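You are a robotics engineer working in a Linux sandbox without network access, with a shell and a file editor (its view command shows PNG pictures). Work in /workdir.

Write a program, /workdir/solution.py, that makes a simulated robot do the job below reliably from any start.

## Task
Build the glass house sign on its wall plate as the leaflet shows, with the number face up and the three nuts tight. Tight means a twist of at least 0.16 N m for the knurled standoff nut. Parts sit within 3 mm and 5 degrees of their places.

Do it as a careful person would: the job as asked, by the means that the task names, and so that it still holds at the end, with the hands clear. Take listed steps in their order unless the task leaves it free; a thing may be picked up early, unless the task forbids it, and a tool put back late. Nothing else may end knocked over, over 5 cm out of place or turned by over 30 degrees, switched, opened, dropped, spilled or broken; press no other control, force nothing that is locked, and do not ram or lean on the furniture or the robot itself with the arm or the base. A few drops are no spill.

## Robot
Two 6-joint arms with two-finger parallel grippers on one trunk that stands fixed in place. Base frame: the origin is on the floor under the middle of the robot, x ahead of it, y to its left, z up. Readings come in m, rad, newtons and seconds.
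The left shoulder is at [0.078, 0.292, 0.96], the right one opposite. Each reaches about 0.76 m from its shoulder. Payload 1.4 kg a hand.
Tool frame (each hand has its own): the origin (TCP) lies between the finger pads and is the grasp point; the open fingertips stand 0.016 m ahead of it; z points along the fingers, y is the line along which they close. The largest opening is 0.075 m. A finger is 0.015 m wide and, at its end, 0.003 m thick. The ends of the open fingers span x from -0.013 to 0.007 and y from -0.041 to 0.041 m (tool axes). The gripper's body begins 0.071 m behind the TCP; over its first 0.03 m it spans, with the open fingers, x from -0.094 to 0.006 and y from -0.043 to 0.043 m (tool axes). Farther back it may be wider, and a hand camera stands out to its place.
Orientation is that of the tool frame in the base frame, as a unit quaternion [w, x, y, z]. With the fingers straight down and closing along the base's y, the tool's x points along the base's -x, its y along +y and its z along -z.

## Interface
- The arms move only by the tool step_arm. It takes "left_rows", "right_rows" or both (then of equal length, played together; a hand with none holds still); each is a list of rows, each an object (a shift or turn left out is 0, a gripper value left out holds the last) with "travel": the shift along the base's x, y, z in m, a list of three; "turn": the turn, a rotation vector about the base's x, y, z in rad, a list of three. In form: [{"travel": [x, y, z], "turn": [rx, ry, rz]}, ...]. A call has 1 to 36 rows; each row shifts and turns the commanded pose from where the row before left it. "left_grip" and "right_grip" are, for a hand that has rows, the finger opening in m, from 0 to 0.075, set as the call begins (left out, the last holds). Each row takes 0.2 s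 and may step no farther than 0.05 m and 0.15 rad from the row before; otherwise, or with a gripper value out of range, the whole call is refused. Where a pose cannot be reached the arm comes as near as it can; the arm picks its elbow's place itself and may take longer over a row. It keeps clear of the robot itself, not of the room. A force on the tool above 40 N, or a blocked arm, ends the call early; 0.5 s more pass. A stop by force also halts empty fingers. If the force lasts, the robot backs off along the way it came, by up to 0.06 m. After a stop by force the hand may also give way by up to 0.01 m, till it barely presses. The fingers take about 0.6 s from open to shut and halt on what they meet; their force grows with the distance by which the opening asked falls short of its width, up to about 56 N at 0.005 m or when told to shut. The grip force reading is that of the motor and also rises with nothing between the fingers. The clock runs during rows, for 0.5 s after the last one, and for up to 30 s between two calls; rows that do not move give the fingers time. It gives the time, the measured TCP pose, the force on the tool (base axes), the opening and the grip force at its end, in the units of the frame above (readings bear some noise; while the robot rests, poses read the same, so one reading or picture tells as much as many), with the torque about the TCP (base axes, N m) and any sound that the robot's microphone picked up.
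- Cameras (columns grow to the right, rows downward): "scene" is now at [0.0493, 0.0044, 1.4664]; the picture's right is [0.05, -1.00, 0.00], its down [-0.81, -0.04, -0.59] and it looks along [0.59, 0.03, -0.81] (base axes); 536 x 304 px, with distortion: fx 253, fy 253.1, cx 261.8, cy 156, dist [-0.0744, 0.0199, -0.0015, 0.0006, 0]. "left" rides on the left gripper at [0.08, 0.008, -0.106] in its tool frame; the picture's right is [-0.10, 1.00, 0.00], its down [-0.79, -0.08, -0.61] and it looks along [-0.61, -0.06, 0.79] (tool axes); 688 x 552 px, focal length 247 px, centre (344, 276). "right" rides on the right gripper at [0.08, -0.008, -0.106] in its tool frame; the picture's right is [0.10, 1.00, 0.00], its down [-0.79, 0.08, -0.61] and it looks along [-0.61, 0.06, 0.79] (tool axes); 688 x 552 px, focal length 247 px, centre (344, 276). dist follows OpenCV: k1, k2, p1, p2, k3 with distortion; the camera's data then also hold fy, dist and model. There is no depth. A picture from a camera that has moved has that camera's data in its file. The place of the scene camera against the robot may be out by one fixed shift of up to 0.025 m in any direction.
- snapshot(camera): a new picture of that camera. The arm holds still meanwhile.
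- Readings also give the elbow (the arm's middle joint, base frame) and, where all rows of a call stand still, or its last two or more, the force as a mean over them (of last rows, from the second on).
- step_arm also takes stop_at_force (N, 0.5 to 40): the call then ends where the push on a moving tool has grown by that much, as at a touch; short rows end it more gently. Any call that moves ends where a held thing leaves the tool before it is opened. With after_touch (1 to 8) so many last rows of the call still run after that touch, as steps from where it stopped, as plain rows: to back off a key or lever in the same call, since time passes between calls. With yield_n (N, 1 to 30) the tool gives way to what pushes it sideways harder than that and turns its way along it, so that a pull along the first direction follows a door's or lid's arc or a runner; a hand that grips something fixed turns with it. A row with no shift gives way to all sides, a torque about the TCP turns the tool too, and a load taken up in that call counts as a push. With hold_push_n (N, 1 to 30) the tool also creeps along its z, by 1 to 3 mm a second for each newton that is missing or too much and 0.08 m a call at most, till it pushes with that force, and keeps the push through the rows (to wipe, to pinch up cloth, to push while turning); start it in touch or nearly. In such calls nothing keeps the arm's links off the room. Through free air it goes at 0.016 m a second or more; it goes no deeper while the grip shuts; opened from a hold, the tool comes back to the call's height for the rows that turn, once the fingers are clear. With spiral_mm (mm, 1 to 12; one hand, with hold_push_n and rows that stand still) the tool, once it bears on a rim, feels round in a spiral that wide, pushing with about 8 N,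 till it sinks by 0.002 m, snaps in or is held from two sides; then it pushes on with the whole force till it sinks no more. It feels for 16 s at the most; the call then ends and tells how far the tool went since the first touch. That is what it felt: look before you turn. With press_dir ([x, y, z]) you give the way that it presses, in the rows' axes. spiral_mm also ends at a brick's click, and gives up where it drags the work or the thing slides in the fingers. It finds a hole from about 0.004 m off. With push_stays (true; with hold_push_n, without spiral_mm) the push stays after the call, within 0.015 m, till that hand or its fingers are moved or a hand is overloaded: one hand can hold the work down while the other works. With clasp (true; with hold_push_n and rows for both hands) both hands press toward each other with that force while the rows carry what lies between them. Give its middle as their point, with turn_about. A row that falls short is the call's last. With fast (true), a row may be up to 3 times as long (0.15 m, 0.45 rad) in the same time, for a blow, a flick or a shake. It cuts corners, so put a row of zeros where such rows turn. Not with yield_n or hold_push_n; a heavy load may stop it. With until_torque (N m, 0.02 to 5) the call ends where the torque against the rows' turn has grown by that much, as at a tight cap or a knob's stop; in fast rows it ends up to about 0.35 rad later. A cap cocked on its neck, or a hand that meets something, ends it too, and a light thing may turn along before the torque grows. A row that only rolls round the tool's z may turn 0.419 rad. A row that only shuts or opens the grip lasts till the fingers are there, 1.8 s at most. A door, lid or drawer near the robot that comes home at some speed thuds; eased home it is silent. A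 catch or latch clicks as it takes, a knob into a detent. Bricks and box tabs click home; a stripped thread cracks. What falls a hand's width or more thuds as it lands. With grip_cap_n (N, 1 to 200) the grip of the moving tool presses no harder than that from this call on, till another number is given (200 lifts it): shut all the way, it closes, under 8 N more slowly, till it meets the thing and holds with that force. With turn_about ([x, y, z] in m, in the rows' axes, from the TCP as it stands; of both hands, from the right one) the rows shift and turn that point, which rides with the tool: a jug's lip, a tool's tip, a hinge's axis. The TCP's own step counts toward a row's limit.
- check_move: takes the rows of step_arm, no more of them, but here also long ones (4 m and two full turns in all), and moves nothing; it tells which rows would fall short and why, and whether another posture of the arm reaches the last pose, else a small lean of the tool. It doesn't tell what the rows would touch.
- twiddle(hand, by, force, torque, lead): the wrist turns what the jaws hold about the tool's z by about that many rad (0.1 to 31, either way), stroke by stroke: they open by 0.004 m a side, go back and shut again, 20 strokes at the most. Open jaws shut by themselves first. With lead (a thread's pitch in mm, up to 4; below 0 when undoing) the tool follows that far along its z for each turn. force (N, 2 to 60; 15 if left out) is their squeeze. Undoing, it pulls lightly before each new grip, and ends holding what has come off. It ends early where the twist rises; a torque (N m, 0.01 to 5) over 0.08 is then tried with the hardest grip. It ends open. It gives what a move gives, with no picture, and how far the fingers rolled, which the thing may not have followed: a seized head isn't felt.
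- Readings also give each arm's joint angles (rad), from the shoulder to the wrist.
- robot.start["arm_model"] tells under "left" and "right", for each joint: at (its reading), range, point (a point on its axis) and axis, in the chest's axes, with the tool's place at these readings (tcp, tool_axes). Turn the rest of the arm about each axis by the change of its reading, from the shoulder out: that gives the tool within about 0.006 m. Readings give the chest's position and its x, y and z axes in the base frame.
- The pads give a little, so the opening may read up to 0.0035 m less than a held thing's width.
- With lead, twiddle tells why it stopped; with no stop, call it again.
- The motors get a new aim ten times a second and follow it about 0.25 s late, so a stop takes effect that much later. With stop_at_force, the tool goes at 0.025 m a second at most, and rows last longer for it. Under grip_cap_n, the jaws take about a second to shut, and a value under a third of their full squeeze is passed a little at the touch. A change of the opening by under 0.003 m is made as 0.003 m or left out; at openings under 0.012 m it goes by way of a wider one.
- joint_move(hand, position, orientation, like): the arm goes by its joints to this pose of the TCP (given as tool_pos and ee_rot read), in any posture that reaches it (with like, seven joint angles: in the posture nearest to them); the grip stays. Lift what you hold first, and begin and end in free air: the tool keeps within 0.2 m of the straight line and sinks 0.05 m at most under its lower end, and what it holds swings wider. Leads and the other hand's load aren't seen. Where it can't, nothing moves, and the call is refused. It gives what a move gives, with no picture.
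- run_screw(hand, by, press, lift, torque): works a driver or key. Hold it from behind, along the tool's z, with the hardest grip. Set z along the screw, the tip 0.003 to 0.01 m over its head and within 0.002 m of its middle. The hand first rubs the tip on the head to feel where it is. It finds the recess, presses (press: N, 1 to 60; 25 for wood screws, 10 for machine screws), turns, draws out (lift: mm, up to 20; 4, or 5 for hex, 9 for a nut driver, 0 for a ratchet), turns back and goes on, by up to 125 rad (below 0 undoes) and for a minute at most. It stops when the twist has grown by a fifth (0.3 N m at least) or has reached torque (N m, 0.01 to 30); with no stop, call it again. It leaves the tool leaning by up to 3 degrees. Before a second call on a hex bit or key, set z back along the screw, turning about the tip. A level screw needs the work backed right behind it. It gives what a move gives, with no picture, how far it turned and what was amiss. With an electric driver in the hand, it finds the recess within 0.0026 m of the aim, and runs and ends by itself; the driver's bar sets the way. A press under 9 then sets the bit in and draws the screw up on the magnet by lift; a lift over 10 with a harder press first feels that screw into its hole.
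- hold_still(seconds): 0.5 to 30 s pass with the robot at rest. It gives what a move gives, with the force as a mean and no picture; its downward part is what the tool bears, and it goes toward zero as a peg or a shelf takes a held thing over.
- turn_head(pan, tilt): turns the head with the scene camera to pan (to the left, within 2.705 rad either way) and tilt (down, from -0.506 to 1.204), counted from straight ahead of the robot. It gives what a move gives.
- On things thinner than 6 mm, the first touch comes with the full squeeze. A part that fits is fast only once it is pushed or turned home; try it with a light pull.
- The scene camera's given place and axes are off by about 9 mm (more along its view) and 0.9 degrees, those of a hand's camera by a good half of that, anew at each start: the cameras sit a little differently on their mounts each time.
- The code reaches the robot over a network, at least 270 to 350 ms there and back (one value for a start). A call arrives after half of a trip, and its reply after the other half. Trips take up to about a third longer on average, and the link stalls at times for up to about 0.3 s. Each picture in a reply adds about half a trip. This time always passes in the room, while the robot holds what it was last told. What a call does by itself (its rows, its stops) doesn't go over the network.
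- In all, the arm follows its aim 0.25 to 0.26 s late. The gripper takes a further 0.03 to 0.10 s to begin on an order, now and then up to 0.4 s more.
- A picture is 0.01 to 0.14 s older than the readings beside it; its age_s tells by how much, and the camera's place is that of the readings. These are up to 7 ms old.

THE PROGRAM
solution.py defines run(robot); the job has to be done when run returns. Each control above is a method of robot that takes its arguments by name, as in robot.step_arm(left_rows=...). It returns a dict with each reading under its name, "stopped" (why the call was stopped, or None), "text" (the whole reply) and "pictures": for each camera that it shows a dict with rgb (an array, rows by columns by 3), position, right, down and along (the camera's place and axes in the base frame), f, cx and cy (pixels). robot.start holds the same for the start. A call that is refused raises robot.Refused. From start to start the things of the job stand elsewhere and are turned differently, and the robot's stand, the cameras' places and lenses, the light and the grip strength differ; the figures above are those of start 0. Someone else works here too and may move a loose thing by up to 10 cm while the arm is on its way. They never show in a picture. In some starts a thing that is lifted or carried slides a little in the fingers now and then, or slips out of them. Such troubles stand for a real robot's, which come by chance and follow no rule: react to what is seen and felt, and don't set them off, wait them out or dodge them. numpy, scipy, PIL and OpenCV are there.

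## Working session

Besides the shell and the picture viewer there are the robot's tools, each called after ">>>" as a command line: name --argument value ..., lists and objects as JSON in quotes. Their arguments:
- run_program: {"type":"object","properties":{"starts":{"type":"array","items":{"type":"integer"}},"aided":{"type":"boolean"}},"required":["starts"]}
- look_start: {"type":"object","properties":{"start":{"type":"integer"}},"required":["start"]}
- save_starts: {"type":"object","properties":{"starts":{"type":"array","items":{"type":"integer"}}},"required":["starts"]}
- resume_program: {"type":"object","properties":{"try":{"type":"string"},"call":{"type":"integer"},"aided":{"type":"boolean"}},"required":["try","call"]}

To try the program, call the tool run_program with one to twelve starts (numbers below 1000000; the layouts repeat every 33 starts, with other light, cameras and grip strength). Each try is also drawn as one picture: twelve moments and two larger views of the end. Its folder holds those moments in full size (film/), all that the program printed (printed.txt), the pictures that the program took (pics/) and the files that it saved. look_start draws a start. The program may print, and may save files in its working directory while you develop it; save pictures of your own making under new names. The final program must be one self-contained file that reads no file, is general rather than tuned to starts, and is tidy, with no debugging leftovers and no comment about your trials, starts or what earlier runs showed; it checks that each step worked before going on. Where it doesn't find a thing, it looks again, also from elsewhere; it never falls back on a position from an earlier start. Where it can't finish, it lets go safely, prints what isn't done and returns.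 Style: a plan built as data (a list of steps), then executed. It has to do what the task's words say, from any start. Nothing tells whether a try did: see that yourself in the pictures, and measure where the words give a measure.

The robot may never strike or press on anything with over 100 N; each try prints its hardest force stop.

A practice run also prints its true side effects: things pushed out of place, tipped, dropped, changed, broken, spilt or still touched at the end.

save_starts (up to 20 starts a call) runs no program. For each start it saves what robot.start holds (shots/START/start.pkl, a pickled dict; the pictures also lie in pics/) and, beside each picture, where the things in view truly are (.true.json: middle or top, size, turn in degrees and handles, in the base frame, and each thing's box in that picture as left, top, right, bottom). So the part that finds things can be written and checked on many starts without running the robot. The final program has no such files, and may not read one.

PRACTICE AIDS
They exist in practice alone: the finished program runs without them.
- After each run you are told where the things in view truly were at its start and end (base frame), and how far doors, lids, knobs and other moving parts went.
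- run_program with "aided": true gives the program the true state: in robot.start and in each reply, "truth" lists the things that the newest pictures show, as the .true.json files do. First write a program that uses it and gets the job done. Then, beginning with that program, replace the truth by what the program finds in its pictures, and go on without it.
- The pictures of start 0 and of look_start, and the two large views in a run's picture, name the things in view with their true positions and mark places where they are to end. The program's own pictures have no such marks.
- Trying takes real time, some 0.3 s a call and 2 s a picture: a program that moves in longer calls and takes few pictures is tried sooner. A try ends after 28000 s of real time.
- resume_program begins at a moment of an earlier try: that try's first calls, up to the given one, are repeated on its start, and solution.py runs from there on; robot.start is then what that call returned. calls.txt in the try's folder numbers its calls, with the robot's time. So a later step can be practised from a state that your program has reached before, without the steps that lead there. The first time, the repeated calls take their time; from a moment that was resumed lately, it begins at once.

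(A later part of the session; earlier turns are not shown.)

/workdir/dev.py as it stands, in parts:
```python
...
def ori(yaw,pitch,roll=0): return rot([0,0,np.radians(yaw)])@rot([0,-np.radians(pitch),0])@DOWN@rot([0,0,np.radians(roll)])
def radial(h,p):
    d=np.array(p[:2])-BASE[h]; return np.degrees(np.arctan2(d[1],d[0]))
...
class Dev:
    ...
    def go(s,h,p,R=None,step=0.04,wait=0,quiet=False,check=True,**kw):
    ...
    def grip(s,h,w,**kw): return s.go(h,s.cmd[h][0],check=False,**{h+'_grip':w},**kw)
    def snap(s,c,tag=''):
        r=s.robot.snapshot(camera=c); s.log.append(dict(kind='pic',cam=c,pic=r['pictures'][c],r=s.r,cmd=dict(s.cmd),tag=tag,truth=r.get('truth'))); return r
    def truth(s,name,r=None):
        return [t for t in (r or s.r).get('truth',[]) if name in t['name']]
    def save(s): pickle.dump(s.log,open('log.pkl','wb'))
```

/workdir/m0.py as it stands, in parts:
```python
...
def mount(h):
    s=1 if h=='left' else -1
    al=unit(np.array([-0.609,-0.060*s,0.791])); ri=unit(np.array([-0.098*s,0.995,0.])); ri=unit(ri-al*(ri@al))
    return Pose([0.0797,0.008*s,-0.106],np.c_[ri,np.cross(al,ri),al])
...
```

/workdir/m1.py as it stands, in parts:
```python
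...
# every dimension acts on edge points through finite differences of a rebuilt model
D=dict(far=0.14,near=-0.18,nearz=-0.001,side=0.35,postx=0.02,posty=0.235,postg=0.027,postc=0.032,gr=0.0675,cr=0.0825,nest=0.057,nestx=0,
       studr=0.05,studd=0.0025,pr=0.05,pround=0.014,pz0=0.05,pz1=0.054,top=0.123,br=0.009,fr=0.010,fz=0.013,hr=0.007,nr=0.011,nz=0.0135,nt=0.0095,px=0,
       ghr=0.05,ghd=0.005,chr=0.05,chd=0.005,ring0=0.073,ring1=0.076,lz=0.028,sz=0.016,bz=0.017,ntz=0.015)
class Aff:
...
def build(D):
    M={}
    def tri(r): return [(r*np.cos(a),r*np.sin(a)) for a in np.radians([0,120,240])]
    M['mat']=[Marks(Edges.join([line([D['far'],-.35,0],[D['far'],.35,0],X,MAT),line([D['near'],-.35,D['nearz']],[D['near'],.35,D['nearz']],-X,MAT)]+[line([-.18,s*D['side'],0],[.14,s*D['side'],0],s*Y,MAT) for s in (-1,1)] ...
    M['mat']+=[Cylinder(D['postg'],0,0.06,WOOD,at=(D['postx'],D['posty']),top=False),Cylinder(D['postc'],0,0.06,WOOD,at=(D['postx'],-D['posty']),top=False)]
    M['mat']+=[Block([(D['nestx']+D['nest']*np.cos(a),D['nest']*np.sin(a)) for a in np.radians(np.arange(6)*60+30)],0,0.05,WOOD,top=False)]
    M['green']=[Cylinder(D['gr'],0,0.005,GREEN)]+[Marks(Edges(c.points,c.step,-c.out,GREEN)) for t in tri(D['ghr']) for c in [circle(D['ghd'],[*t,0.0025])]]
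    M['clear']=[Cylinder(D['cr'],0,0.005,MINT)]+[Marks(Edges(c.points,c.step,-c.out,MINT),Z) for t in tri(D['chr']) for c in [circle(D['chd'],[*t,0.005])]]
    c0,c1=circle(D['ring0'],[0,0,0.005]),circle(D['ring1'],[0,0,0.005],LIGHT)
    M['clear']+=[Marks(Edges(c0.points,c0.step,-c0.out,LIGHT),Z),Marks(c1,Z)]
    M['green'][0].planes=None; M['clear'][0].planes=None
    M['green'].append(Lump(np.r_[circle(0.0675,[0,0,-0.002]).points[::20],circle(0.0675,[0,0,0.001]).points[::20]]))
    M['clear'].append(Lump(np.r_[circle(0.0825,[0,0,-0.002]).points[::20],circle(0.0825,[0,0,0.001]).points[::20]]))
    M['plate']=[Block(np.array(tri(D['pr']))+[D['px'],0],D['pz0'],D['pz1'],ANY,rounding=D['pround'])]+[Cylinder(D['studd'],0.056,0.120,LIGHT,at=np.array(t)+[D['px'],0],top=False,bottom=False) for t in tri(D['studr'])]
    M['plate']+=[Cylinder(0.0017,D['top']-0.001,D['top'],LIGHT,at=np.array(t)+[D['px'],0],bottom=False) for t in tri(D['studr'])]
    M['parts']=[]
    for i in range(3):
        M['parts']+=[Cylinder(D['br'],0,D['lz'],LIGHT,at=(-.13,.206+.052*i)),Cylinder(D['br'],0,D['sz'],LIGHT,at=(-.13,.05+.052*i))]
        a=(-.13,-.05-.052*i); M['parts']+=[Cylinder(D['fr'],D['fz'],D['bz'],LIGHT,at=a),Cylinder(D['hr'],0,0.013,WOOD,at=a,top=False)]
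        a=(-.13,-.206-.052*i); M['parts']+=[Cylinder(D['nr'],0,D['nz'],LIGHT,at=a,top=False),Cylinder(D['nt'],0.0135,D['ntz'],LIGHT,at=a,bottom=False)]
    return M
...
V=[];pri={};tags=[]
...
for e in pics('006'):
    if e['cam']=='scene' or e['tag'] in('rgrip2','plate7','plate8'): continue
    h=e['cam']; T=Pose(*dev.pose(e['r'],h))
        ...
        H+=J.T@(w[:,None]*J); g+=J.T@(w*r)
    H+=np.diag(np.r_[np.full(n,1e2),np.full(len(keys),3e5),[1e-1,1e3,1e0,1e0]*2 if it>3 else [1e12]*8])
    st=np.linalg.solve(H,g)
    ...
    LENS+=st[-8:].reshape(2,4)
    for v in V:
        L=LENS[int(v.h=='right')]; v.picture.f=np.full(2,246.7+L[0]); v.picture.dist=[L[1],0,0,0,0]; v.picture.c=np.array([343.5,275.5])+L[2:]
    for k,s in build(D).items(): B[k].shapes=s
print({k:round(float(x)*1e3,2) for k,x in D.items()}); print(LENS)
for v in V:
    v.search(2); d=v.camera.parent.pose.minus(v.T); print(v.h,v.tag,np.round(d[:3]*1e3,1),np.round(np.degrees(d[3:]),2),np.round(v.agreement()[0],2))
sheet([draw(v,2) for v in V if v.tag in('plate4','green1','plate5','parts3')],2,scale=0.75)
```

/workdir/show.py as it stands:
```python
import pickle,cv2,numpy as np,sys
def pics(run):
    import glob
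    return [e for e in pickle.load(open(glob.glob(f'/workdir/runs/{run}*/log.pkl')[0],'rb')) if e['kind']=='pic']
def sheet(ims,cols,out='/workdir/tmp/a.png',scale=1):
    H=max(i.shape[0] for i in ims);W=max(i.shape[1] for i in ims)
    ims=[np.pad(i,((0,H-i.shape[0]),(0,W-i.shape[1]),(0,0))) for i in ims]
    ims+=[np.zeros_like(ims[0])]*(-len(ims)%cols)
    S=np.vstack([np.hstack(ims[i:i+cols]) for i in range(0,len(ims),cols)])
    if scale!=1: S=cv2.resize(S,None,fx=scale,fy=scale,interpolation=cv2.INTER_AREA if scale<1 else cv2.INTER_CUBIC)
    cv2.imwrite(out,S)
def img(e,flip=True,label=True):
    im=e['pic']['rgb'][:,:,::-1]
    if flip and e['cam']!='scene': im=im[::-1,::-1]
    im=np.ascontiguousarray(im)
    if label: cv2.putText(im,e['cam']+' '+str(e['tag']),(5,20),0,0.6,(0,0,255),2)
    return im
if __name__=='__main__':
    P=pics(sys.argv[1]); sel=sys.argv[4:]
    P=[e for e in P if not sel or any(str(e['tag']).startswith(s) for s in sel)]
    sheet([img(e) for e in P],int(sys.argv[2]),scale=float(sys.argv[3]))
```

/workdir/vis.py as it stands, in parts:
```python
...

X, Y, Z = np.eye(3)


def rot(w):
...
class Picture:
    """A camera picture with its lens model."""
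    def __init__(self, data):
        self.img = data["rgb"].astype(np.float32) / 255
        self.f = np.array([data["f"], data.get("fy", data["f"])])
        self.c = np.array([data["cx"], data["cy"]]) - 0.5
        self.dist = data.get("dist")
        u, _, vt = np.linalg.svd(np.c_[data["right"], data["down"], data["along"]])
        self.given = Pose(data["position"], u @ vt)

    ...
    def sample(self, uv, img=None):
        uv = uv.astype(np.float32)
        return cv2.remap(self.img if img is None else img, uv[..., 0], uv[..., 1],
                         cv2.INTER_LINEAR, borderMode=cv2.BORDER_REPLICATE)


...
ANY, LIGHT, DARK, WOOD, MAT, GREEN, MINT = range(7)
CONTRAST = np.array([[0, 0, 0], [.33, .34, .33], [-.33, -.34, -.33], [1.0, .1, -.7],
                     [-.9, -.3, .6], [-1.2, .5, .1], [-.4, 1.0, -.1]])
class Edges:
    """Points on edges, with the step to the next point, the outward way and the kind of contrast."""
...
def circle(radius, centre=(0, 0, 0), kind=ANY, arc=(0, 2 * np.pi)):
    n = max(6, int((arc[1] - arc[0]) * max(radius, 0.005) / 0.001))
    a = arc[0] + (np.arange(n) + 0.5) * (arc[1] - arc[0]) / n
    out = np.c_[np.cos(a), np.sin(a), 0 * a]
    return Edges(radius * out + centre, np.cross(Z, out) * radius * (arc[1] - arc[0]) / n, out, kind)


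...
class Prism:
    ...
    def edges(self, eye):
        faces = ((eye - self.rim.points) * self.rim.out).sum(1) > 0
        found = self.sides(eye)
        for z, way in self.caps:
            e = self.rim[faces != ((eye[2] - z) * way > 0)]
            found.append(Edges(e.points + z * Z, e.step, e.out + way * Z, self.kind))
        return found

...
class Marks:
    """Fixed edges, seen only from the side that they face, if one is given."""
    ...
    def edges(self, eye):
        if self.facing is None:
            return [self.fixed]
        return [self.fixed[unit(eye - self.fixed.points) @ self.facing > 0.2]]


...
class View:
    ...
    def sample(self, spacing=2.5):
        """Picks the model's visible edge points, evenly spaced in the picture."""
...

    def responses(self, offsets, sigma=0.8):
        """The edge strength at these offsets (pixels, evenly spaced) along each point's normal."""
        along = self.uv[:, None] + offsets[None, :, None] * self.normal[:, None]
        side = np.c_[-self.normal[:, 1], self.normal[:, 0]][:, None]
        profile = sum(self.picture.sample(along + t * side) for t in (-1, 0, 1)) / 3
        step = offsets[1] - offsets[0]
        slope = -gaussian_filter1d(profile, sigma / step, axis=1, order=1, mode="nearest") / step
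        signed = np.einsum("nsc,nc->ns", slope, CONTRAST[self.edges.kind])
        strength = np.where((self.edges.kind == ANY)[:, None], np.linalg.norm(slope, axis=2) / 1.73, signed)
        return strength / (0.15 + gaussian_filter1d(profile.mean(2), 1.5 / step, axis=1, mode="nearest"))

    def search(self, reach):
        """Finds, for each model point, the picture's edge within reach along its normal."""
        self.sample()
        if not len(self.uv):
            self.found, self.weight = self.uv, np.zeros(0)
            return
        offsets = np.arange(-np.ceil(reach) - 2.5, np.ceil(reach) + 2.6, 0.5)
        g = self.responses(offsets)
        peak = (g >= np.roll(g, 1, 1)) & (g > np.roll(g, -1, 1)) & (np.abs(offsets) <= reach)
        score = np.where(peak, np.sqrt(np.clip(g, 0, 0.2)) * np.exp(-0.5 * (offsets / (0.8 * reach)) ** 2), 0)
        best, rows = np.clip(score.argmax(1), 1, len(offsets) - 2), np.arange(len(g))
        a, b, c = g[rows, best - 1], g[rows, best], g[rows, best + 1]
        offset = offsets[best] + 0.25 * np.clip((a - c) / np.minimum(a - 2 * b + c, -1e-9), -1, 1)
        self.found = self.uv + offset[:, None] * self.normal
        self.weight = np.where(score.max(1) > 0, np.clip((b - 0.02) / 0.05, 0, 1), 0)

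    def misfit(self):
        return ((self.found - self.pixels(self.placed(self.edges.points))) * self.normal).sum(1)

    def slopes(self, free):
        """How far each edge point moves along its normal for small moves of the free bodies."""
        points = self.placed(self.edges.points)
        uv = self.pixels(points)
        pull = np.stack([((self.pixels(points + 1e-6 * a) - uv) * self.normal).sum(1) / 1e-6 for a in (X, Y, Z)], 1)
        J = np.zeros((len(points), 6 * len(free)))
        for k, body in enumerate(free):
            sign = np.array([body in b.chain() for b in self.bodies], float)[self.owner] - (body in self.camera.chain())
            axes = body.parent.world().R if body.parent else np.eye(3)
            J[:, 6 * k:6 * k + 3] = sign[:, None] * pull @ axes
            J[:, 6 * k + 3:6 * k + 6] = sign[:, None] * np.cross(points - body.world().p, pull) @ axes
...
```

View /workdir/tmp/a.png

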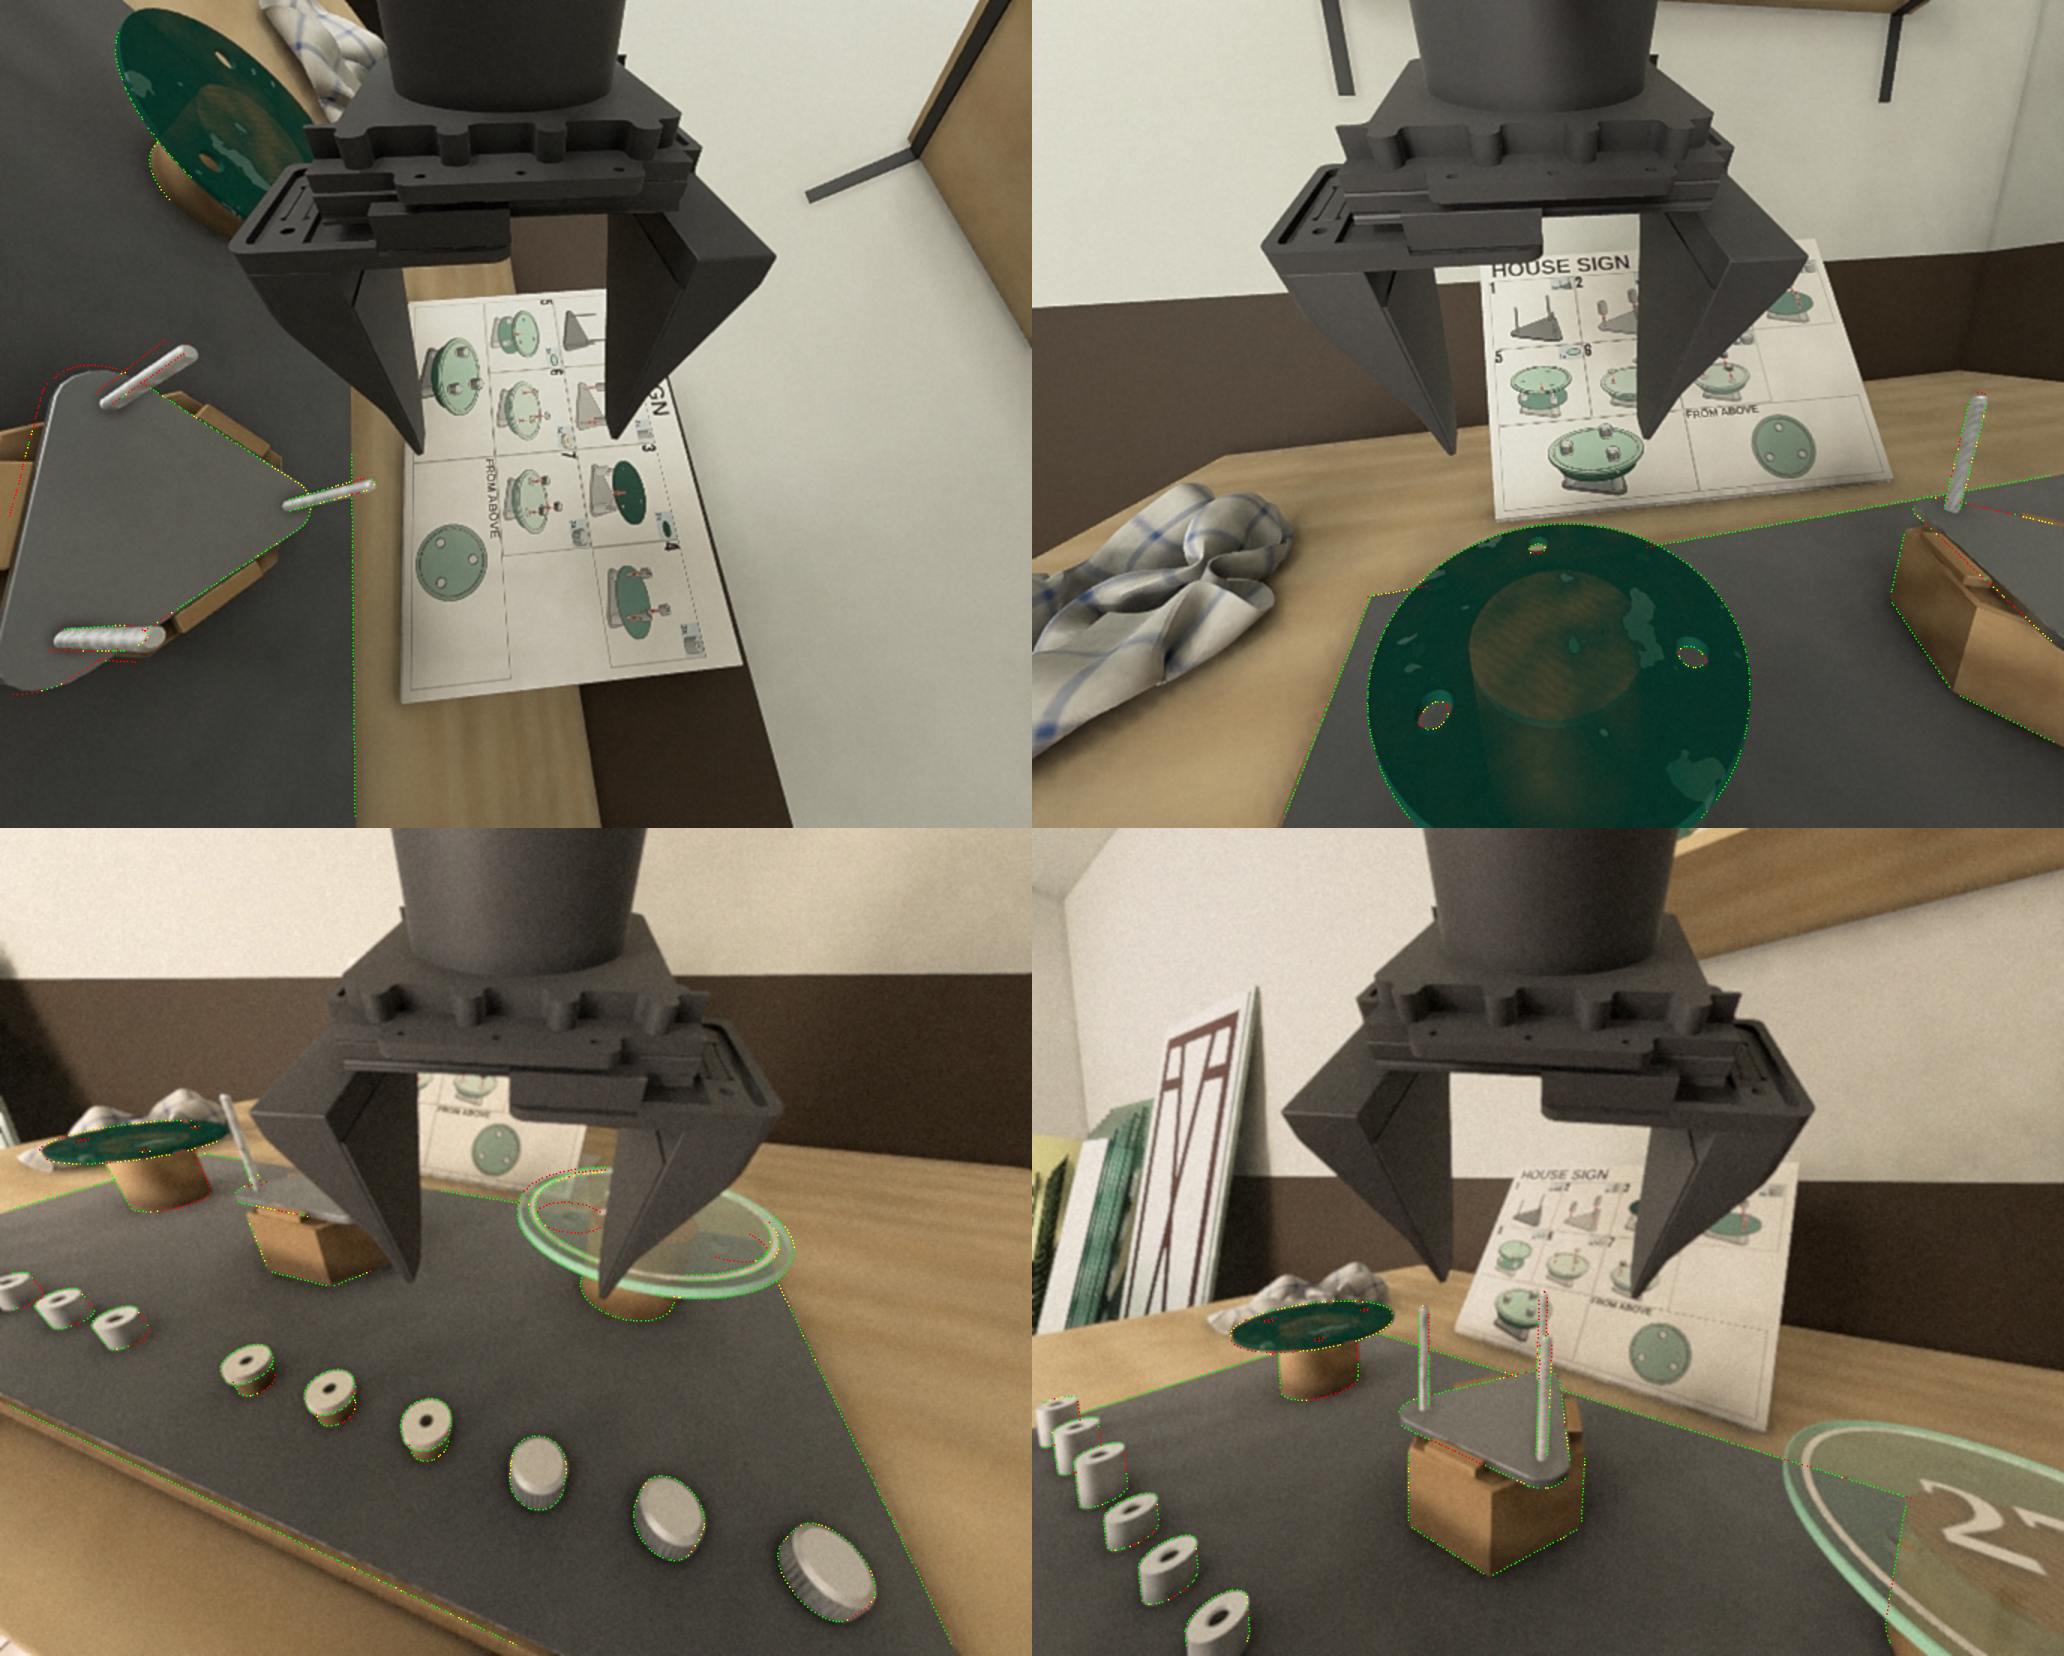

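```bash
cd /workdir && python3 - <<'EOF'
s=open('vis.py').read()
s=s.replace('''        strength = np.where((self.edges.kind == ANY)[:, None], np.linalg.norm(slope, axis=2) / 1.73, signed)
        return strength / (0.15 + gaussian_filter1d(profile.mean(2), 1.5 / step, axis=1, mode="nearest"))
''','''        strength = np.where((self.edges.kind == ANY)[:, None], np.linalg.norm(slope, axis=2) / 1.73, signed)
        return strength / (0.15 + profile.mean((1, 2)))[:, None]
''')
s=s.replace('self.img = data["rgb"].astype(np.float32) / 255','self.img = (data["rgb"].astype(np.float32) / 255) ** GAMMA')
s=s.replace('X, Y, Z = np.eye(3)','X, Y, Z = np.eye(3)\nimport os\nGAMMA = float(os.environ.get("GAMMA", 1))')
open('vis.py','w').write(s)
s=open('m1.py').read()
s=s.replace("far=0.14,near=-0.18,nearz=-0.001,side=0.35,postx=0.02,posty=0.235,postg=0.027,postc=0.032","far=0.137,near=-0.179,nearz=-0.001,side=0.347,postx=0.02,posty=0.235,postg=0.0325,postc=0.0325").replace("pz1=0.054","pz1=0.055").replace("fz=0.013,hr=0.007","fz=0.012,hr=0.008").replace("ring0=0.073,ring1=0.076","ring0=0.072,ring1=0.075")
s=s.replace("+[Marks(Edges(c.points,c.step,-c.out,MINT),Z) for t in tri(D['chr']) for c in [circle(D['chd'],[*t,0.005])]]","")
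s=s.replace("if e['cam']=='scene' or","if e['cam'] not in sys.argv[1:] or e['tag'] in ('plate4','clear1') or")
s=s.replace("for v in V:\n    v.search(2); d=","for v in V[:0]:\n    v.search(2); d=").replace("sheet([draw","#sheet([draw").replace("if it>3 else","if it>30 else").replace("; print(LENS)","")
open('m1.py','w').write(s)
EOF
export OMP_NUM_THREADS=1 OPENBLAS_NUM_THREADS=1; for g in 1 2.2; do (echo $g left $(GAMMA=$g python3 m1.py left)) & (echo $g right $(GAMMA=$g python3 m1.py right)) ; wait; done
```

```text
1 right {'far': 135.58, 'near': -179.63, 'nearz': -1.17, 'side': 346.08, 'postx': 18.95, 'posty': 234.9, 'postg': 32.83, 'postc': 33.49, 'gr': 65.14, 'cr': 82.97, 'nest': 58.14, 'nestx': 0.52, 'studr': 49.91, 'studd': 1.23, 'pr': 47.21, 'pround': 14.18, 'pz0': 50.52, 'pz1': 56.76, 'top': 122.93, 'br': 9.57, 'fr': 10.67, 'fz': 11.41, 'hr': 8.65, 'nr': 11.6, 'nz': 13.5, 'nt': 10.46, 'px': -2.23, 'ghr': 56.64, 'ghd': -15.06, 'chr': 50.0, 'chd': 5.0, 'ring0': 71.66, 'ring1': 75.81, 'lz': 28.42, 'sz': 16.14, 'bz': 16.64, 'ntz': 13.77}
1 left {'far': 136.55, 'near': -176.57, 'nearz': -11.97, 'side': 346.64, 'postx': 20.09, 'posty': 235.1, 'postg': 33.97, 'postc': 33.82, 'gr': 66.87, 'cr': 82.32, 'nest': 57.83, 'nestx': 0.68, 'studr': 50.1, 'studd': 2.95, 'pr': 50.01, 'pround': 14.75, 'pz0': 50.05, 'pz1': 55.26, 'top': 123.08, 'br': 9.55, 'fr': 10.57, 'fz': 11.67, 'hr': 8.59, 'nr': 11.26, 'nz': 13.5, 'nt': 10.74, 'px': 0.29, 'ghr': 49.79, 'ghd': 4.05, 'chr': 50.0, 'chd': 5.0, 'ring0': 71.43, 'ring1': 75.51, 'lz': 28.02, 'sz': 16.03, 'bz': 16.91, 'ntz': 13.97}
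2.2 right {'far': 135.9, 'near': -179.42, 'nearz': -2.1, 'side': 346.23, 'postx': 19.24, 'posty': 235.02, 'postg': 32.8, 'postc': 33.47, 'gr': 66.89, 'cr': 82.67, 'nest': 58.16, 'nestx': 0.75, 'studr': 49.87, 'studd': 1.15, 'pr': 48.28, 'pround': 13.31, 'pz0': 50.62, 'pz1': 56.97, 'top': 122.95, 'br': 9.44, 'fr': 10.55, 'fz': 11.52, 'hr': 8.6, 'nr': 11.45, 'nz': 13.5, 'nt': 9.8, 'px': -2.36, 'ghr': 51.06, 'ghd': 0.0, 'chr': 50.0, 'chd': 5.0, 'ring0': 71.78, 'ring1': 75.7, 'lz': 28.11, 'sz': 15.89, 'bz': 16.6, 'ntz': 14.15}
2.2 left {'far': 136.69, 'near': -178.52, 'nearz': -5.25, 'side': 346.78, 'postx': 20.13, 'posty': 235.13, 'postg': 33.92, 'postc': 33.76, 'gr': 67.18, 'cr': 82.13, 'nest': 57.82, 'nestx': 0.73, 'studr': 50.12, 'studd': 2.89, 'pr': 50.03, 'pround': 14.79, 'pz0': 49.98, 'pz1': 55.16, 'top': 122.99, 'br': 9.5, 'fr': 10.51, 'fz': 11.7, 'hr': 8.56, 'nr': 11.12, 'nz': 13.5, 'nt': 10.4, 'px': 0.39, 'ghr': 49.82, 'ghd': 3.71, 'chr': 50.0, 'chd': 5.0, 'ring0': 71.49, 'ring1': 75.48, 'lz': 27.96, 'sz': 15.96, 'bz': 16.82, 'ntz': 14.12}
```

```bash
cd /workdir && python3 - <<'EOF'
s=open('vis.py').read()
s=s.replace('self.img = (data["rgb"].astype(np.float32) / 255) ** GAMMA','self.img = data["rgb"].astype(np.float32) / 255')
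s=s.replace('\nimport os\nGAMMA = float(os.environ.get("GAMMA", 1))','')
a=s.index('    def responses('); b=s.index('    def misfit(')
s=s[:a]+'''    def search(self, reach):
        """Finds, for each model point, the picture's edge within reach along its normal."""
        self.sample()
        if not len(self.uv):
            self.found, self.weight = self.uv, np.zeros(0)
            return
        offsets = np.arange(-np.ceil(reach) - 3, np.ceil(reach) + 3.1, 0.5)
        along = self.uv[:, None] + offsets[None, :, None] * self.normal[:, None]
        side = np.c_[-self.normal[:, 1], self.normal[:, 0]][:, None]
        profile = sum(self.picture.sample(along + t * side) for t in (-1, 0, 1)) / 3

        def strength(values):
            slope = -2 * gaussian_filter1d(values, 1.6, axis=1, order=1, mode="nearest")
            signed = np.einsum("nsc,nc->ns", slope, CONTRAST[self.edges.kind])
            return np.where((self.edges.kind == ANY)[:, None], np.linalg.norm(slope, axis=2) / 1.73, signed)

        g = strength(profile) / (0.15 + profile.mean((1, 2)))[:, None]
        peak = (g >= np.roll(g, 1, 1)) & (g > np.roll(g, -1, 1)) & (np.abs(offsets) <= reach)
        score = np.where(peak, np.sqrt(np.clip(g, 0, 0.2)) * np.exp(-0.5 * (offsets / (0.8 * reach)) ** 2), 0)
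        best, rows = np.clip(score.argmax(1), 3, len(offsets) - 4), np.arange(len(g))
        self.weight = np.where(score.max(1) > 0, np.clip((g[rows, best] - 0.02) / 0.05, 0, 1), 0)
        # Blur is even in linear light, so the edge's exact place is taken there.
        g = strength(profile ** 2.2)
        best = best - 1 + g[rows[:, None], best[:, None] + np.arange(-1, 2)].argmax(1)
        a, b, c = g[rows, best - 1], g[rows, best], g[rows, best + 1]
        offset = offsets[best] + 0.25 * np.clip((a - c) / np.minimum(a - 2 * b + c, -1e-9), -2, 2)
        self.found = self.uv + offset[:, None] * self.normal

'''+s[b:]
open('vis.py','w').write(s)
EOF
cat > f0.py <<'EOF'
from m0 import *
P={(e['cam'],e['tag']):e for e in pics('006')}
e=P[('left','plate3')]; pic=Picture(e['pic']); M=mount('left')
g=pic.img.mean(2)
def back(u,v,ax,val):
    d=M.R@np.r_[(np.array([u,v])-pic.c)/pic.f,1]; return M.p+d*(val-M.p[ax])/d[ax]
for v in list(range(246,272,2))+list(range(275,400,10)):
    row=g[v]; th=0.5*(np.median(row[300:390])+0.2)
    out=[]
    dark=row<th
    ch=[u+(th-row[u])/(row[u+1]-row[u]) for u in range(150,560) if dark[u]!=dark[u+1]]
    L=[c for c in ch if c<340][-2:]; R=[c for c in ch if c>340][:2]
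    s='%d '%v
    if len(L)==2: s+=' L in %s out %s'%(np.round(back(L[1],v,1,-0.0375)[[0,2]]*1e3,1),np.round(back(L[0],v,0,0.006)[[1,2]]*1e3,1))
    if len(R)==2: s+=' R in %s out %s'%(np.round(back(R[0],v,1,0.0375)[[0,2]]*1e3,1),np.round(back(R[1],v,0,0.006)[[1,2]]*1e3,1))
    print(s)
im=img(e,label=False)[120:330,130:550]; im=np.clip(255*(im/255.)**0.6,0,255).astype('uint8')
cv2.imwrite('tmp/a.png',cv2.resize(im,None,fx=3,fy=3,interpolation=cv2.INTER_CUBIC))
EOF
python3 f0.py
```

```text
246  R in [ 6.  11.8] out [58.1  8.3]
248  R in [ 4.6 11.9] out [55.8  6.6]
250  R in [-2.9 21.8] out [37.6  7.5]
252  R in [-4.8 22.5] out [37.6  5.5]
254  R in [-5.8 21.8] out [37.8  3.5]
256  R in [ 317.2 -471.5] out [33.1  2.3]
258  R in [ 330.8 -485.5] out [32.6  0.5]
260  R in [ 341.1 -494. ] out [27.9 -0.7]
262  R in [ 347.8 -497.1] out [28.  -2.5]
264  R in [ 360.7 -508.6] out [27.7 -4.2]
266  R in [ 372.7 -518.6] out [31.3 -6.5]
268  R in [ 387.1 -531.2] out [31.2 -8.1]
270  R in [ 396.1 -536.3] out [31.  -9.7]
275  R in [-18.   16.4] out [ 41.2 -15. ]
285  L in [-13.1   9.7] out [-42.1 -12.5] R in [-22.7  12.3] out [ 44.2 -22.6]
295  L in [-17.2   5. ] out [-44.5 -19.6] R in [-27.    7.7] out [ 47.  -29.5]
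305  L in [-20.8   0.1] out [-47.5 -26. ] R in [-30.6   2.6] out [ 49.7 -35.6]
315  L in [-24.3  -4.7] out [-49.9 -31.9] R in [-33.4  -3.1] out [ 52.  -41.2]
325  L in [-27.6  -9.5] out [-52.2 -37.3] R in [-36.3  -8.4] out [ 54.1 -46.3]
335  L in [-30.7 -14.3] out [-54.4 -42.3] R in [-39.4 -13.3] out [ 55.5 -50.9]
345  L in [-33.5 -19.2] out [-56.3 -47. ] R in [-42.3 -18.2] out [ 56.  -55.1]
355  L in [-81.7   7.1] out [-14.7 -54.2] R in [-45.3 -22.8] out [ 56.1 -59. ]
365  L in [-88.5   2.8] out [-13.7 -58.2] R in [-47.9 -27.4] out [ 56.  -62.6]
375  L in [-95.4  -1.6] out [-13.  -61.9] R in [-587.2  280.3] out [ 56.  -65.9]
385  L in [-92.1 -11.4] out [-13.9 -65.3] R in [ 439.5 -300.7] out [ 15.2 -66.8]
395  L in [-65.6 -31.9] out [-17.8 -68.3] R in [ 425.7 -278.6] out [ 41.  -71.2]
```

View /workdir/tmp/a.png

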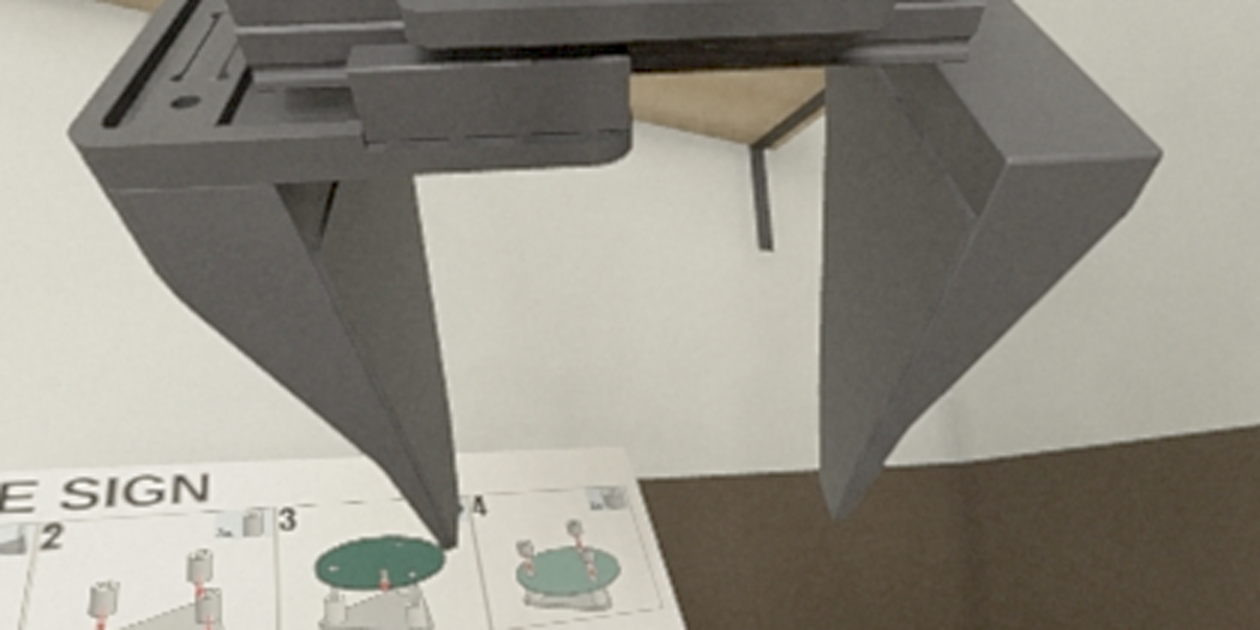

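```bash
cd /workdir && cat > solution.py <<'EOF'
import sys; sys.path.insert(0,'/workdir')
from dev import *
def run(robot):
    D=Dev(robot)
    try: work(D)
    finally: D.save()
def work(D):
    C=np.array(D.truth('green')[0]['centre'])-[0.02,0.235,0.062]
    print('C',C,time.time())
    def at(h,p,pitch,roll=0,dyaw=0,tag=None,**k):
        p=C+p
        if D.go(h,p,ori(radial(h,p)+dyaw,pitch,roll),quiet=True,wait=1,**k) and tag: D.snap(h,tag)
    for h,s in (('left',1),('right',-1)):
        p=D.cmd[h][0]
        if p[2]<0.95: D.go(h,[p[0]-0.03,p[1],0.97],ori(0,15),quiet=True)
        D.go(h,[0.40,s*0.3,1.02],ori(0,45),quiet=True)
        D.go(h,[0.48,s*0.3,1.05],ori(0,80),quiet=True); D.snap(h,'f75')
        for w in (0.045,0.018):
            D.grip(h,w,wait=2,quiet=True); D.snap(h,'f%d'%(w*1000))
        D.grip(h,0.075,quiet=True)
    for h,s in (('left',1),('right',-1)):
        D.go(h,[0.40,s*0.3,1.0],ori(0,45),quiet=True)
        at(h,[-0.13,s*0.26,0.14],40,tag='k')
        at(h,[-0.13,s*0.26,0.06],45,tag='k')
        at(h,[-0.13,s*0.08,0.06],45,tag='k')
        at(h,[-0.13,s*0.08,0.16],45,tag='k')
        at(h,[-0.025,s*0.043,0.17],50,tag='k')
        at(h,[-0.025,s*0.043,0.17],50,0,-30,tag='k')
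        at(h,[-0.025,s*0.043,0.17],50,0,0,tag='k')
        at(h,[-0.025,s*0.043,0.17],50,0,30,tag='k')
        at(h,[-0.025,s*0.043,0.17],50,0,0,tag='k')
        at(h,[0.03,0,0.18],60,tag='k')
        at(h,[-0.05,s*0.06,0.2],65,-s*45,tag='k')
        at(h,[-0.05,s*0.06,0.17],85,-s*90,tag='k')
        at(h,[-0.05,s*0.06,0.2],65,0)
        D.go(h,[0.40,s*0.35,1.0],ori(0,45),quiet=True)
    print(time.time())
EOF
```

```text
(no output)
```

>>> run_program --starts '[0,2,3,7,10,13]' --aided true

```text
start 0: the program ran to its end; ended at 91 s after 70 calls; force stops 0; side effects: none; picture: runs/007_start0/film.png
truly, at the start (base frame, m): green drilled disc middle [0.62, 0.235, 0.822], turned -90.0 degrees; clear number disc middle [0.62, -0.235, 0.822], turned -90.0 degrees; long standoff barrel middle [0.47, 0.206, 0.774], turned 0.0 degrees; short standoff barrel middle [0.47, 0.05, 0.768], turned 0.0 degrees; white nylon bush middle [0.47, -0.05, 0.772], turned 0.0 degrees; long standoff barrel middle [0.47, 0.258, 0.774], turned 0.0 degrees; short standoff barrel middle [0.47, 0.102, 0.768], turned 0.0 degrees; white nylon bush middle [0.47, -0.102, 0.772], turned 0.0 degrees; long standoff barrel middle [0.47, 0.31, 0.774], turned 0.0 degrees; short standoff barrel middle [0.47, 0.154, 0.768], turned 0.0 degrees; white nylon bush middle [0.47, -0.154, 0.772], turned 0.0 degrees; knurled standoff nut middle [0.47, -0.206, 0.767], turned 0.0 degrees; knurled standoff nut middle [0.47, -0.258, 0.767], turned 0.0 degrees; knurled standoff nut middle [0.47, -0.31, 0.767], turned 0.0 degrees; steel wall plate middle [0.612, 0.0, 0.847], turned -90.0 degrees; sign work board middle [0.58, 0.0, 0.78], turned -90.0 degrees
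truly, at the end (base frame, m): green drilled disc middle [0.62, 0.235, 0.822], turned -90.0 degrees; clear number disc middle [0.62, -0.235, 0.822], turned -90.0 degrees; long standoff barrel middle [0.47, 0.206, 0.774], turned 0.0 degrees; short standoff barrel middle [0.47, 0.05, 0.768], turned 0.0 degrees; white nylon bush middle [0.47, -0.05, 0.772], turned 0.0 degrees; long standoff barrel middle [0.47, 0.258, 0.774], turned 0.0 degrees; short standoff barrel middle [0.47, 0.102, 0.768], turned 0.0 degrees; white nylon bush middle [0.47, -0.102, 0.772], turned 0.0 degrees; long standoff barrel middle [0.47, 0.31, 0.774], turned 0.0 degrees; short standoff barrel middle [0.47, 0.154, 0.768], turned 0.0 degrees; white nylon bush middle [0.47, -0.154, 0.772], turned 0.0 degrees; knurled standoff nut middle [0.47, -0.206, 0.767], turned 0.0 degrees; knurled standoff nut middle [0.47, -0.258, 0.767], turned 0.0 degrees; knurled standoff nut middle [0.47, -0.31, 0.767], turned 0.0 degrees; steel wall plate middle [0.612, 0.0, 0.847], turned -90.0 degrees
C [0.6  0.   0.76] 1798439987.424416
1798440142.3663986

start 2: the program ran to its end; ended at 90 s after 71 calls; force stops 0; side effects: none; picture: runs/007_start2/film.png
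truly, at the start (base frame, m): green drilled disc middle [0.57, 0.235, 0.822], turned -90.0 degrees; clear number disc middle [0.57, -0.235, 0.822], turned -90.0 degrees; long standoff barrel middle [0.42, 0.206, 0.774], turned 0.0 degrees; short standoff barrel middle [0.42, 0.05, 0.768], turned 0.0 degrees; white nylon bush middle [0.42, -0.05, 0.772], turned 0.0 degrees; long standoff barrel middle [0.42, 0.258, 0.774], turned 0.0 degrees; short standoff barrel middle [0.42, 0.102, 0.768], turned 0.0 degrees; white nylon bush middle [0.42, -0.102, 0.772], turned 0.0 degrees; long standoff barrel middle [0.42, 0.31, 0.774], turned 0.0 degrees; short standoff barrel middle [0.42, 0.154, 0.768], turned 0.0 degrees; white nylon bush middle [0.42, -0.154, 0.772], turned 0.0 degrees; knurled standoff nut middle [0.42, -0.206, 0.767], turned 0.0 degrees; knurled standoff nut middle [0.42, -0.258, 0.767], turned 0.0 degrees; knurled standoff nut middle [0.42, -0.31, 0.767], turned 0.0 degrees; steel wall plate middle [0.562, 0.0, 0.847], turned -90.0 degrees; sign work board middle [0.53, 0.0, 0.78], turned -90.0 degrees
truly, at the end (base frame, m): green drilled disc middle [0.57, 0.235, 0.822], turned -90.0 degrees; clear number disc middle [0.57, -0.235, 0.822], turned -90.0 degrees; long standoff barrel middle [0.42, 0.206, 0.774], turned 0.0 degrees; short standoff barrel middle [0.42, 0.05, 0.768], turned 0.0 degrees; white nylon bush middle [0.42, -0.05, 0.772], turned 0.0 degrees; long standoff barrel middle [0.42, 0.258, 0.774], turned 0.0 degrees; short standoff barrel middle [0.42, 0.102, 0.768], turned 0.0 degrees; white nylon bush middle [0.42, -0.102, 0.772], turned 0.0 degrees; long standoff barrel middle [0.42, 0.31, 0.774], turned 0.0 degrees; short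 standoff barrel middle [0.42, 0.154, 0.768], turned 0.0 degrees; white nylon bush middle [0.42, -0.154, 0.772], turned 0.0 degrees; knurled standoff nut middle [0.42, -0.206, 0.767], turned 0.0 degrees; knurled standoff nut middle [0.42, -0.258, 0.767], turned 0.0 degrees; knurled standoff nut middle [0.42, -0.31, 0.767], turned 0.0 degrees; steel wall plate middle [0.562, 0.0, 0.847], turned -90.0 degrees; sign work board middle [0.53, 0.0, 0.78], turned -90.0 degrees
C [0.55 0.   0.76] 1798440007.828935
1798440160.327512

start 3: the program ran to its end; ended at 95 s after 70 calls; force stops 0; side effects: none; picture: runs/007_start3/film.png
truly, at the start (base frame, m): green drilled disc middle [0.62, 0.135, 0.822], turned -90.0 degrees; clear number disc middle [0.62, -0.335, 0.822], turned -90.0 degrees; long standoff barrel middle [0.47, 0.106, 0.774], turned 0.0 degrees; short standoff barrel middle [0.47, -0.05, 0.768], turned 0.0 degrees; white nylon bush middle [0.47, -0.15, 0.772], turned 0.0 degrees; long standoff barrel middle [0.47, 0.158, 0.774], turned 0.0 degrees; short standoff barrel middle [0.47, 0.002, 0.768], turned 0.0 degrees; white nylon bush middle [0.47, -0.202, 0.772], turned 0.0 degrees; long standoff barrel middle [0.47, 0.21, 0.774], turned 0.0 degrees; short standoff barrel middle [0.47, 0.054, 0.768], turned 0.0 degrees; white nylon bush middle [0.47, -0.254, 0.772], turned 0.0 degrees; knurled standoff nut middle [0.47, -0.306, 0.767], turned 0.0 degrees; knurled standoff nut middle [0.47, -0.358, 0.767], turned 0.0 degrees; knurled standoff nut middle [0.47, -0.41, 0.767], turned 0.0 degrees
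truly, at the end (base frame, m): green drilled disc middle [0.62, 0.135, 0.822], turned -90.0 degrees; clear number disc middle [0.62, -0.335, 0.822], turned -90.0 degrees; long standoff barrel middle [0.47, 0.106, 0.774], turned 0.0 degrees; short standoff barrel middle [0.47, -0.05, 0.768], turned 0.0 degrees; white nylon bush middle [0.47, -0.15, 0.772], turned 0.0 degrees; long standoff barrel middle [0.47, 0.158, 0.774], turned 0.0 degrees; short standoff barrel middle [0.47, 0.002, 0.768], turned 0.0 degrees; white nylon bush middle [0.47, -0.202, 0.772], turned 0.0 degrees; long standoff barrel middle [0.47, 0.21, 0.774], turned 0.0 degrees; short standoff barrel middle [0.47, 0.054, 0.768], turned 0.0 degrees; white nylon bush middle [0.47, -0.254, 0.772], turned 0.0 degrees; knurled standoff nut middle [0.47, -0.306, 0.767], turned 0.0 degrees; knurled standoff nut middle [0.47, -0.358, 0.767], turned 0.0 degrees; knurled standoff nut middle [0.47, -0.41, 0.767], turned 0.0 degrees; steel wall plate middle [0.612, -0.1, 0.847], turned -90.0 degrees; sign work board middle [0.58, -0.1, 0.78], turned -90.0 degrees
C [ 0.6  -0.1   0.76] 1798439986.7431293
1798440146.0816908

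start 7: the program ran to its end; ended at 94 s after 71 calls; force stops 0; side effects: none; picture: runs/007_start7/film.png
truly, at the start (base frame, m): green drilled disc middle [0.57, 0.285, 0.822], turned -90.0 degrees; clear number disc middle [0.57, -0.185, 0.822], turned -90.0 degrees; long standoff barrel middle [0.42, 0.256, 0.774], turned 0.0 degrees; short standoff barrel middle [0.42, 0.1, 0.768], turned 0.0 degrees; white nylon bush middle [0.42, 0.0, 0.772], turned 0.0 degrees; long standoff barrel middle [0.42, 0.308, 0.774], turned 0.0 degrees; short standoff barrel middle [0.42, 0.152, 0.768], turned 0.0 degrees; white nylon bush middle [0.42, -0.052, 0.772], turned 0.0 degrees; long standoff barrel middle [0.42, 0.36, 0.774], turned 0.0 degrees; short standoff barrel middle [0.42, 0.204, 0.768], turned 0.0 degrees; white nylon bush middle [0.42, -0.104, 0.772], turned 0.0 degrees; knurled standoff nut middle [0.42, -0.156, 0.767], turned 0.0 degrees; knurled standoff nut middle [0.42, -0.208, 0.767], turned 0.0 degrees; knurled standoff nut middle [0.42, -0.26, 0.767], turned 0.0 degrees; steel wall plate middle [0.562, 0.05, 0.847], turned -90.0 degrees; sign work board middle [0.53, 0.05, 0.78], turned -90.0 degrees
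truly, at the end (base frame, m): green drilled disc middle [0.57, 0.285, 0.822], turned -90.0 degrees; clear number disc middle [0.57, -0.185, 0.822], turned -90.0 degrees; long standoff barrel middle [0.42, 0.256, 0.774], turned 0.0 degrees; short standoff barrel middle [0.42, 0.1, 0.768], turned 0.0 degrees; white nylon bush middle [0.42, 0.0, 0.772], turned 0.0 degrees; long standoff barrel middle [0.42, 0.308, 0.774], turned 0.0 degrees; short standoff barrel middle [0.42, 0.152, 0.768], turned 0.0 degrees; white nylon bush middle [0.42, -0.052, 0.772], turned 0.0 degrees; long standoff barrel middle [0.42, 0.36, 0.774], turned 0.0 degrees; short standoff barrel middle [0.42, 0.204, 0.768], turned 0.0 degrees; white nylon bush middle [0.42, -0.104, 0.772], turned 0.0 degrees; knurled standoff nut middle [0.42, -0.156, 0.767], turned 0.0 degrees; knurled standoff nut middle [0.42, -0.208, 0.767], turned 0.0 degrees; knurled standoff nut middle [0.42, -0.26, 0.767], turned 0.0 degrees; steel wall plate middle [0.562, 0.05, 0.847], turned -90.0 degrees; sign work board middle [0.53, 0.05, 0.78], turned -90.0 degrees
C [0.55 0.05 0.76] 1798439986.2649076
1798440144.6513662

start 10: the program ran to its end; ended at 95 s after 70 calls; force stops 0; side effects: none; picture: runs/007_start10/film.png
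truly, at the start (base frame, m): green drilled disc middle [0.57, 0.235, 0.822], turned -90.0 degrees; clear number disc middle [0.57, -0.235, 0.822], turned -90.0 degrees; long standoff barrel middle [0.42, 0.206, 0.774], turned 0.0 degrees; short standoff barrel middle [0.42, 0.05, 0.768], turned 0.0 degrees; white nylon bush middle [0.42, -0.05, 0.772], turned 0.0 degrees; long standoff barrel middle [0.42, 0.258, 0.774], turned 0.0 degrees; short standoff barrel middle [0.42, 0.102, 0.768], turned 0.0 degrees; white nylon bush middle [0.42, -0.102, 0.772], turned 0.0 degrees; long standoff barrel middle [0.42, 0.31, 0.774], turned 0.0 degrees; short standoff barrel middle [0.42, 0.154, 0.768], turned 0.0 degrees; white nylon bush middle [0.42, -0.154, 0.772], turned 0.0 degrees; knurled standoff nut middle [0.42, -0.206, 0.767], turned 0.0 degrees; knurled standoff nut middle [0.42, -0.258, 0.767], turned 0.0 degrees; knurled standoff nut middle [0.42, -0.31, 0.767], turned 0.0 degrees
truly, at the end (base frame, m): green drilled disc middle [0.57, 0.235, 0.822], turned -90.0 degrees; clear number disc middle [0.57, -0.235, 0.822], turned -90.0 degrees; long standoff barrel middle [0.42, 0.206, 0.774], turned 0.0 degrees; short standoff barrel middle [0.42, 0.05, 0.768], turned 0.0 degrees; white nylon bush middle [0.42, -0.05, 0.772], turned 0.0 degrees; long standoff barrel middle [0.42, 0.258, 0.774], turned 0.0 degrees; short standoff barrel middle [0.42, 0.102, 0.768], turned 0.0 degrees; white nylon bush middle [0.42, -0.102, 0.772], turned 0.0 degrees; long standoff barrel middle [0.42, 0.31, 0.774], turned 0.0 degrees; short standoff barrel middle [0.42, 0.154, 0.768], turned 0.0 degrees; white nylon bush middle [0.42, -0.154, 0.772], turned 0.0 degrees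; knurled standoff nut middle [0.42, -0.206, 0.767], turned 0.0 degrees; knurled standoff nut middle [0.42, -0.258, 0.767], turned 0.0 degrees; knurled standoff nut middle [0.42, -0.31, 0.767], turned 0.0 degrees; steel wall plate middle [0.562, 0.0, 0.847], turned -90.0 degrees; sign work board middle [0.53, 0.0, 0.78], turned -90.0 degrees
C [0.55 0.   0.76] 1798440008.414141
1798440167.6438098

start 13: the program ran to its end; ended at 90 s after 71 calls; force stops 0; side effects: none; picture: runs/007_start13/film.png
truly, at the start (base frame, m): green drilled disc middle [0.62, 0.235, 0.822], turned -90.0 degrees; clear number disc middle [0.62, -0.235, 0.822], turned -90.0 degrees; long standoff barrel middle [0.47, 0.206, 0.774], turned 0.0 degrees; short standoff barrel middle [0.47, 0.05, 0.768], turned 0.0 degrees; white nylon bush middle [0.47, -0.05, 0.772], turned 0.0 degrees; long standoff barrel middle [0.47, 0.258, 0.774], turned 0.0 degrees; short standoff barrel middle [0.47, 0.102, 0.768], turned 0.0 degrees; white nylon bush middle [0.47, -0.102, 0.772], turned 0.0 degrees; long standoff barrel middle [0.47, 0.31, 0.774], turned 0.0 degrees; short standoff barrel middle [0.47, 0.154, 0.768], turned 0.0 degrees; white nylon bush middle [0.47, -0.154, 0.772], turned 0.0 degrees; knurled standoff nut middle [0.47, -0.206, 0.767], turned 0.0 degrees; knurled standoff nut middle [0.47, -0.258, 0.767], turned 0.0 degrees; knurled standoff nut middle [0.47, -0.31, 0.767], turned 0.0 degrees; steel wall plate middle [0.612, 0.0, 0.847], turned -90.0 degrees; sign work board middle [0.58, 0.0, 0.78], turned -90.0 degrees
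truly, at the end (base frame, m): green drilled disc middle [0.62, 0.235, 0.822], turned -90.0 degrees; clear number disc middle [0.62, -0.235, 0.822], turned -90.0 degrees; long standoff barrel middle [0.47, 0.206, 0.774], turned 0.0 degrees; short standoff barrel middle [0.47, 0.05, 0.768], turned 0.0 degrees; white nylon bush middle [0.47, -0.05, 0.772], turned 0.0 degrees; long standoff barrel middle [0.47, 0.258, 0.774], turned 0.0 degrees; short standoff barrel middle [0.47, 0.102, 0.768], turned 0.0 degrees; white nylon bush middle [0.47, -0.102, 0.772], turned 0.0 degrees; long standoff barrel middle [0.47, 0.31, 0.774], turned 0.0 degrees; short standoff barrel middle [0.47, 0.154, 0.768], turned 0.0 degrees; white nylon bush middle [0.47, -0.154, 0.772], turned 0.0 degrees; knurled standoff nut middle [0.47, -0.206, 0.767], turned 0.0 degrees; knurled standoff nut middle [0.47, -0.258, 0.767], turned 0.0 degrees; knurled standoff nut middle [0.47, -0.31, 0.767], turned 0.0 degrees; steel wall plate middle [0.612, 0.0, 0.847], turned -90.0 degrees
C [0.6  0.   0.76] 1798439986.402619
1798440138.4494038
```

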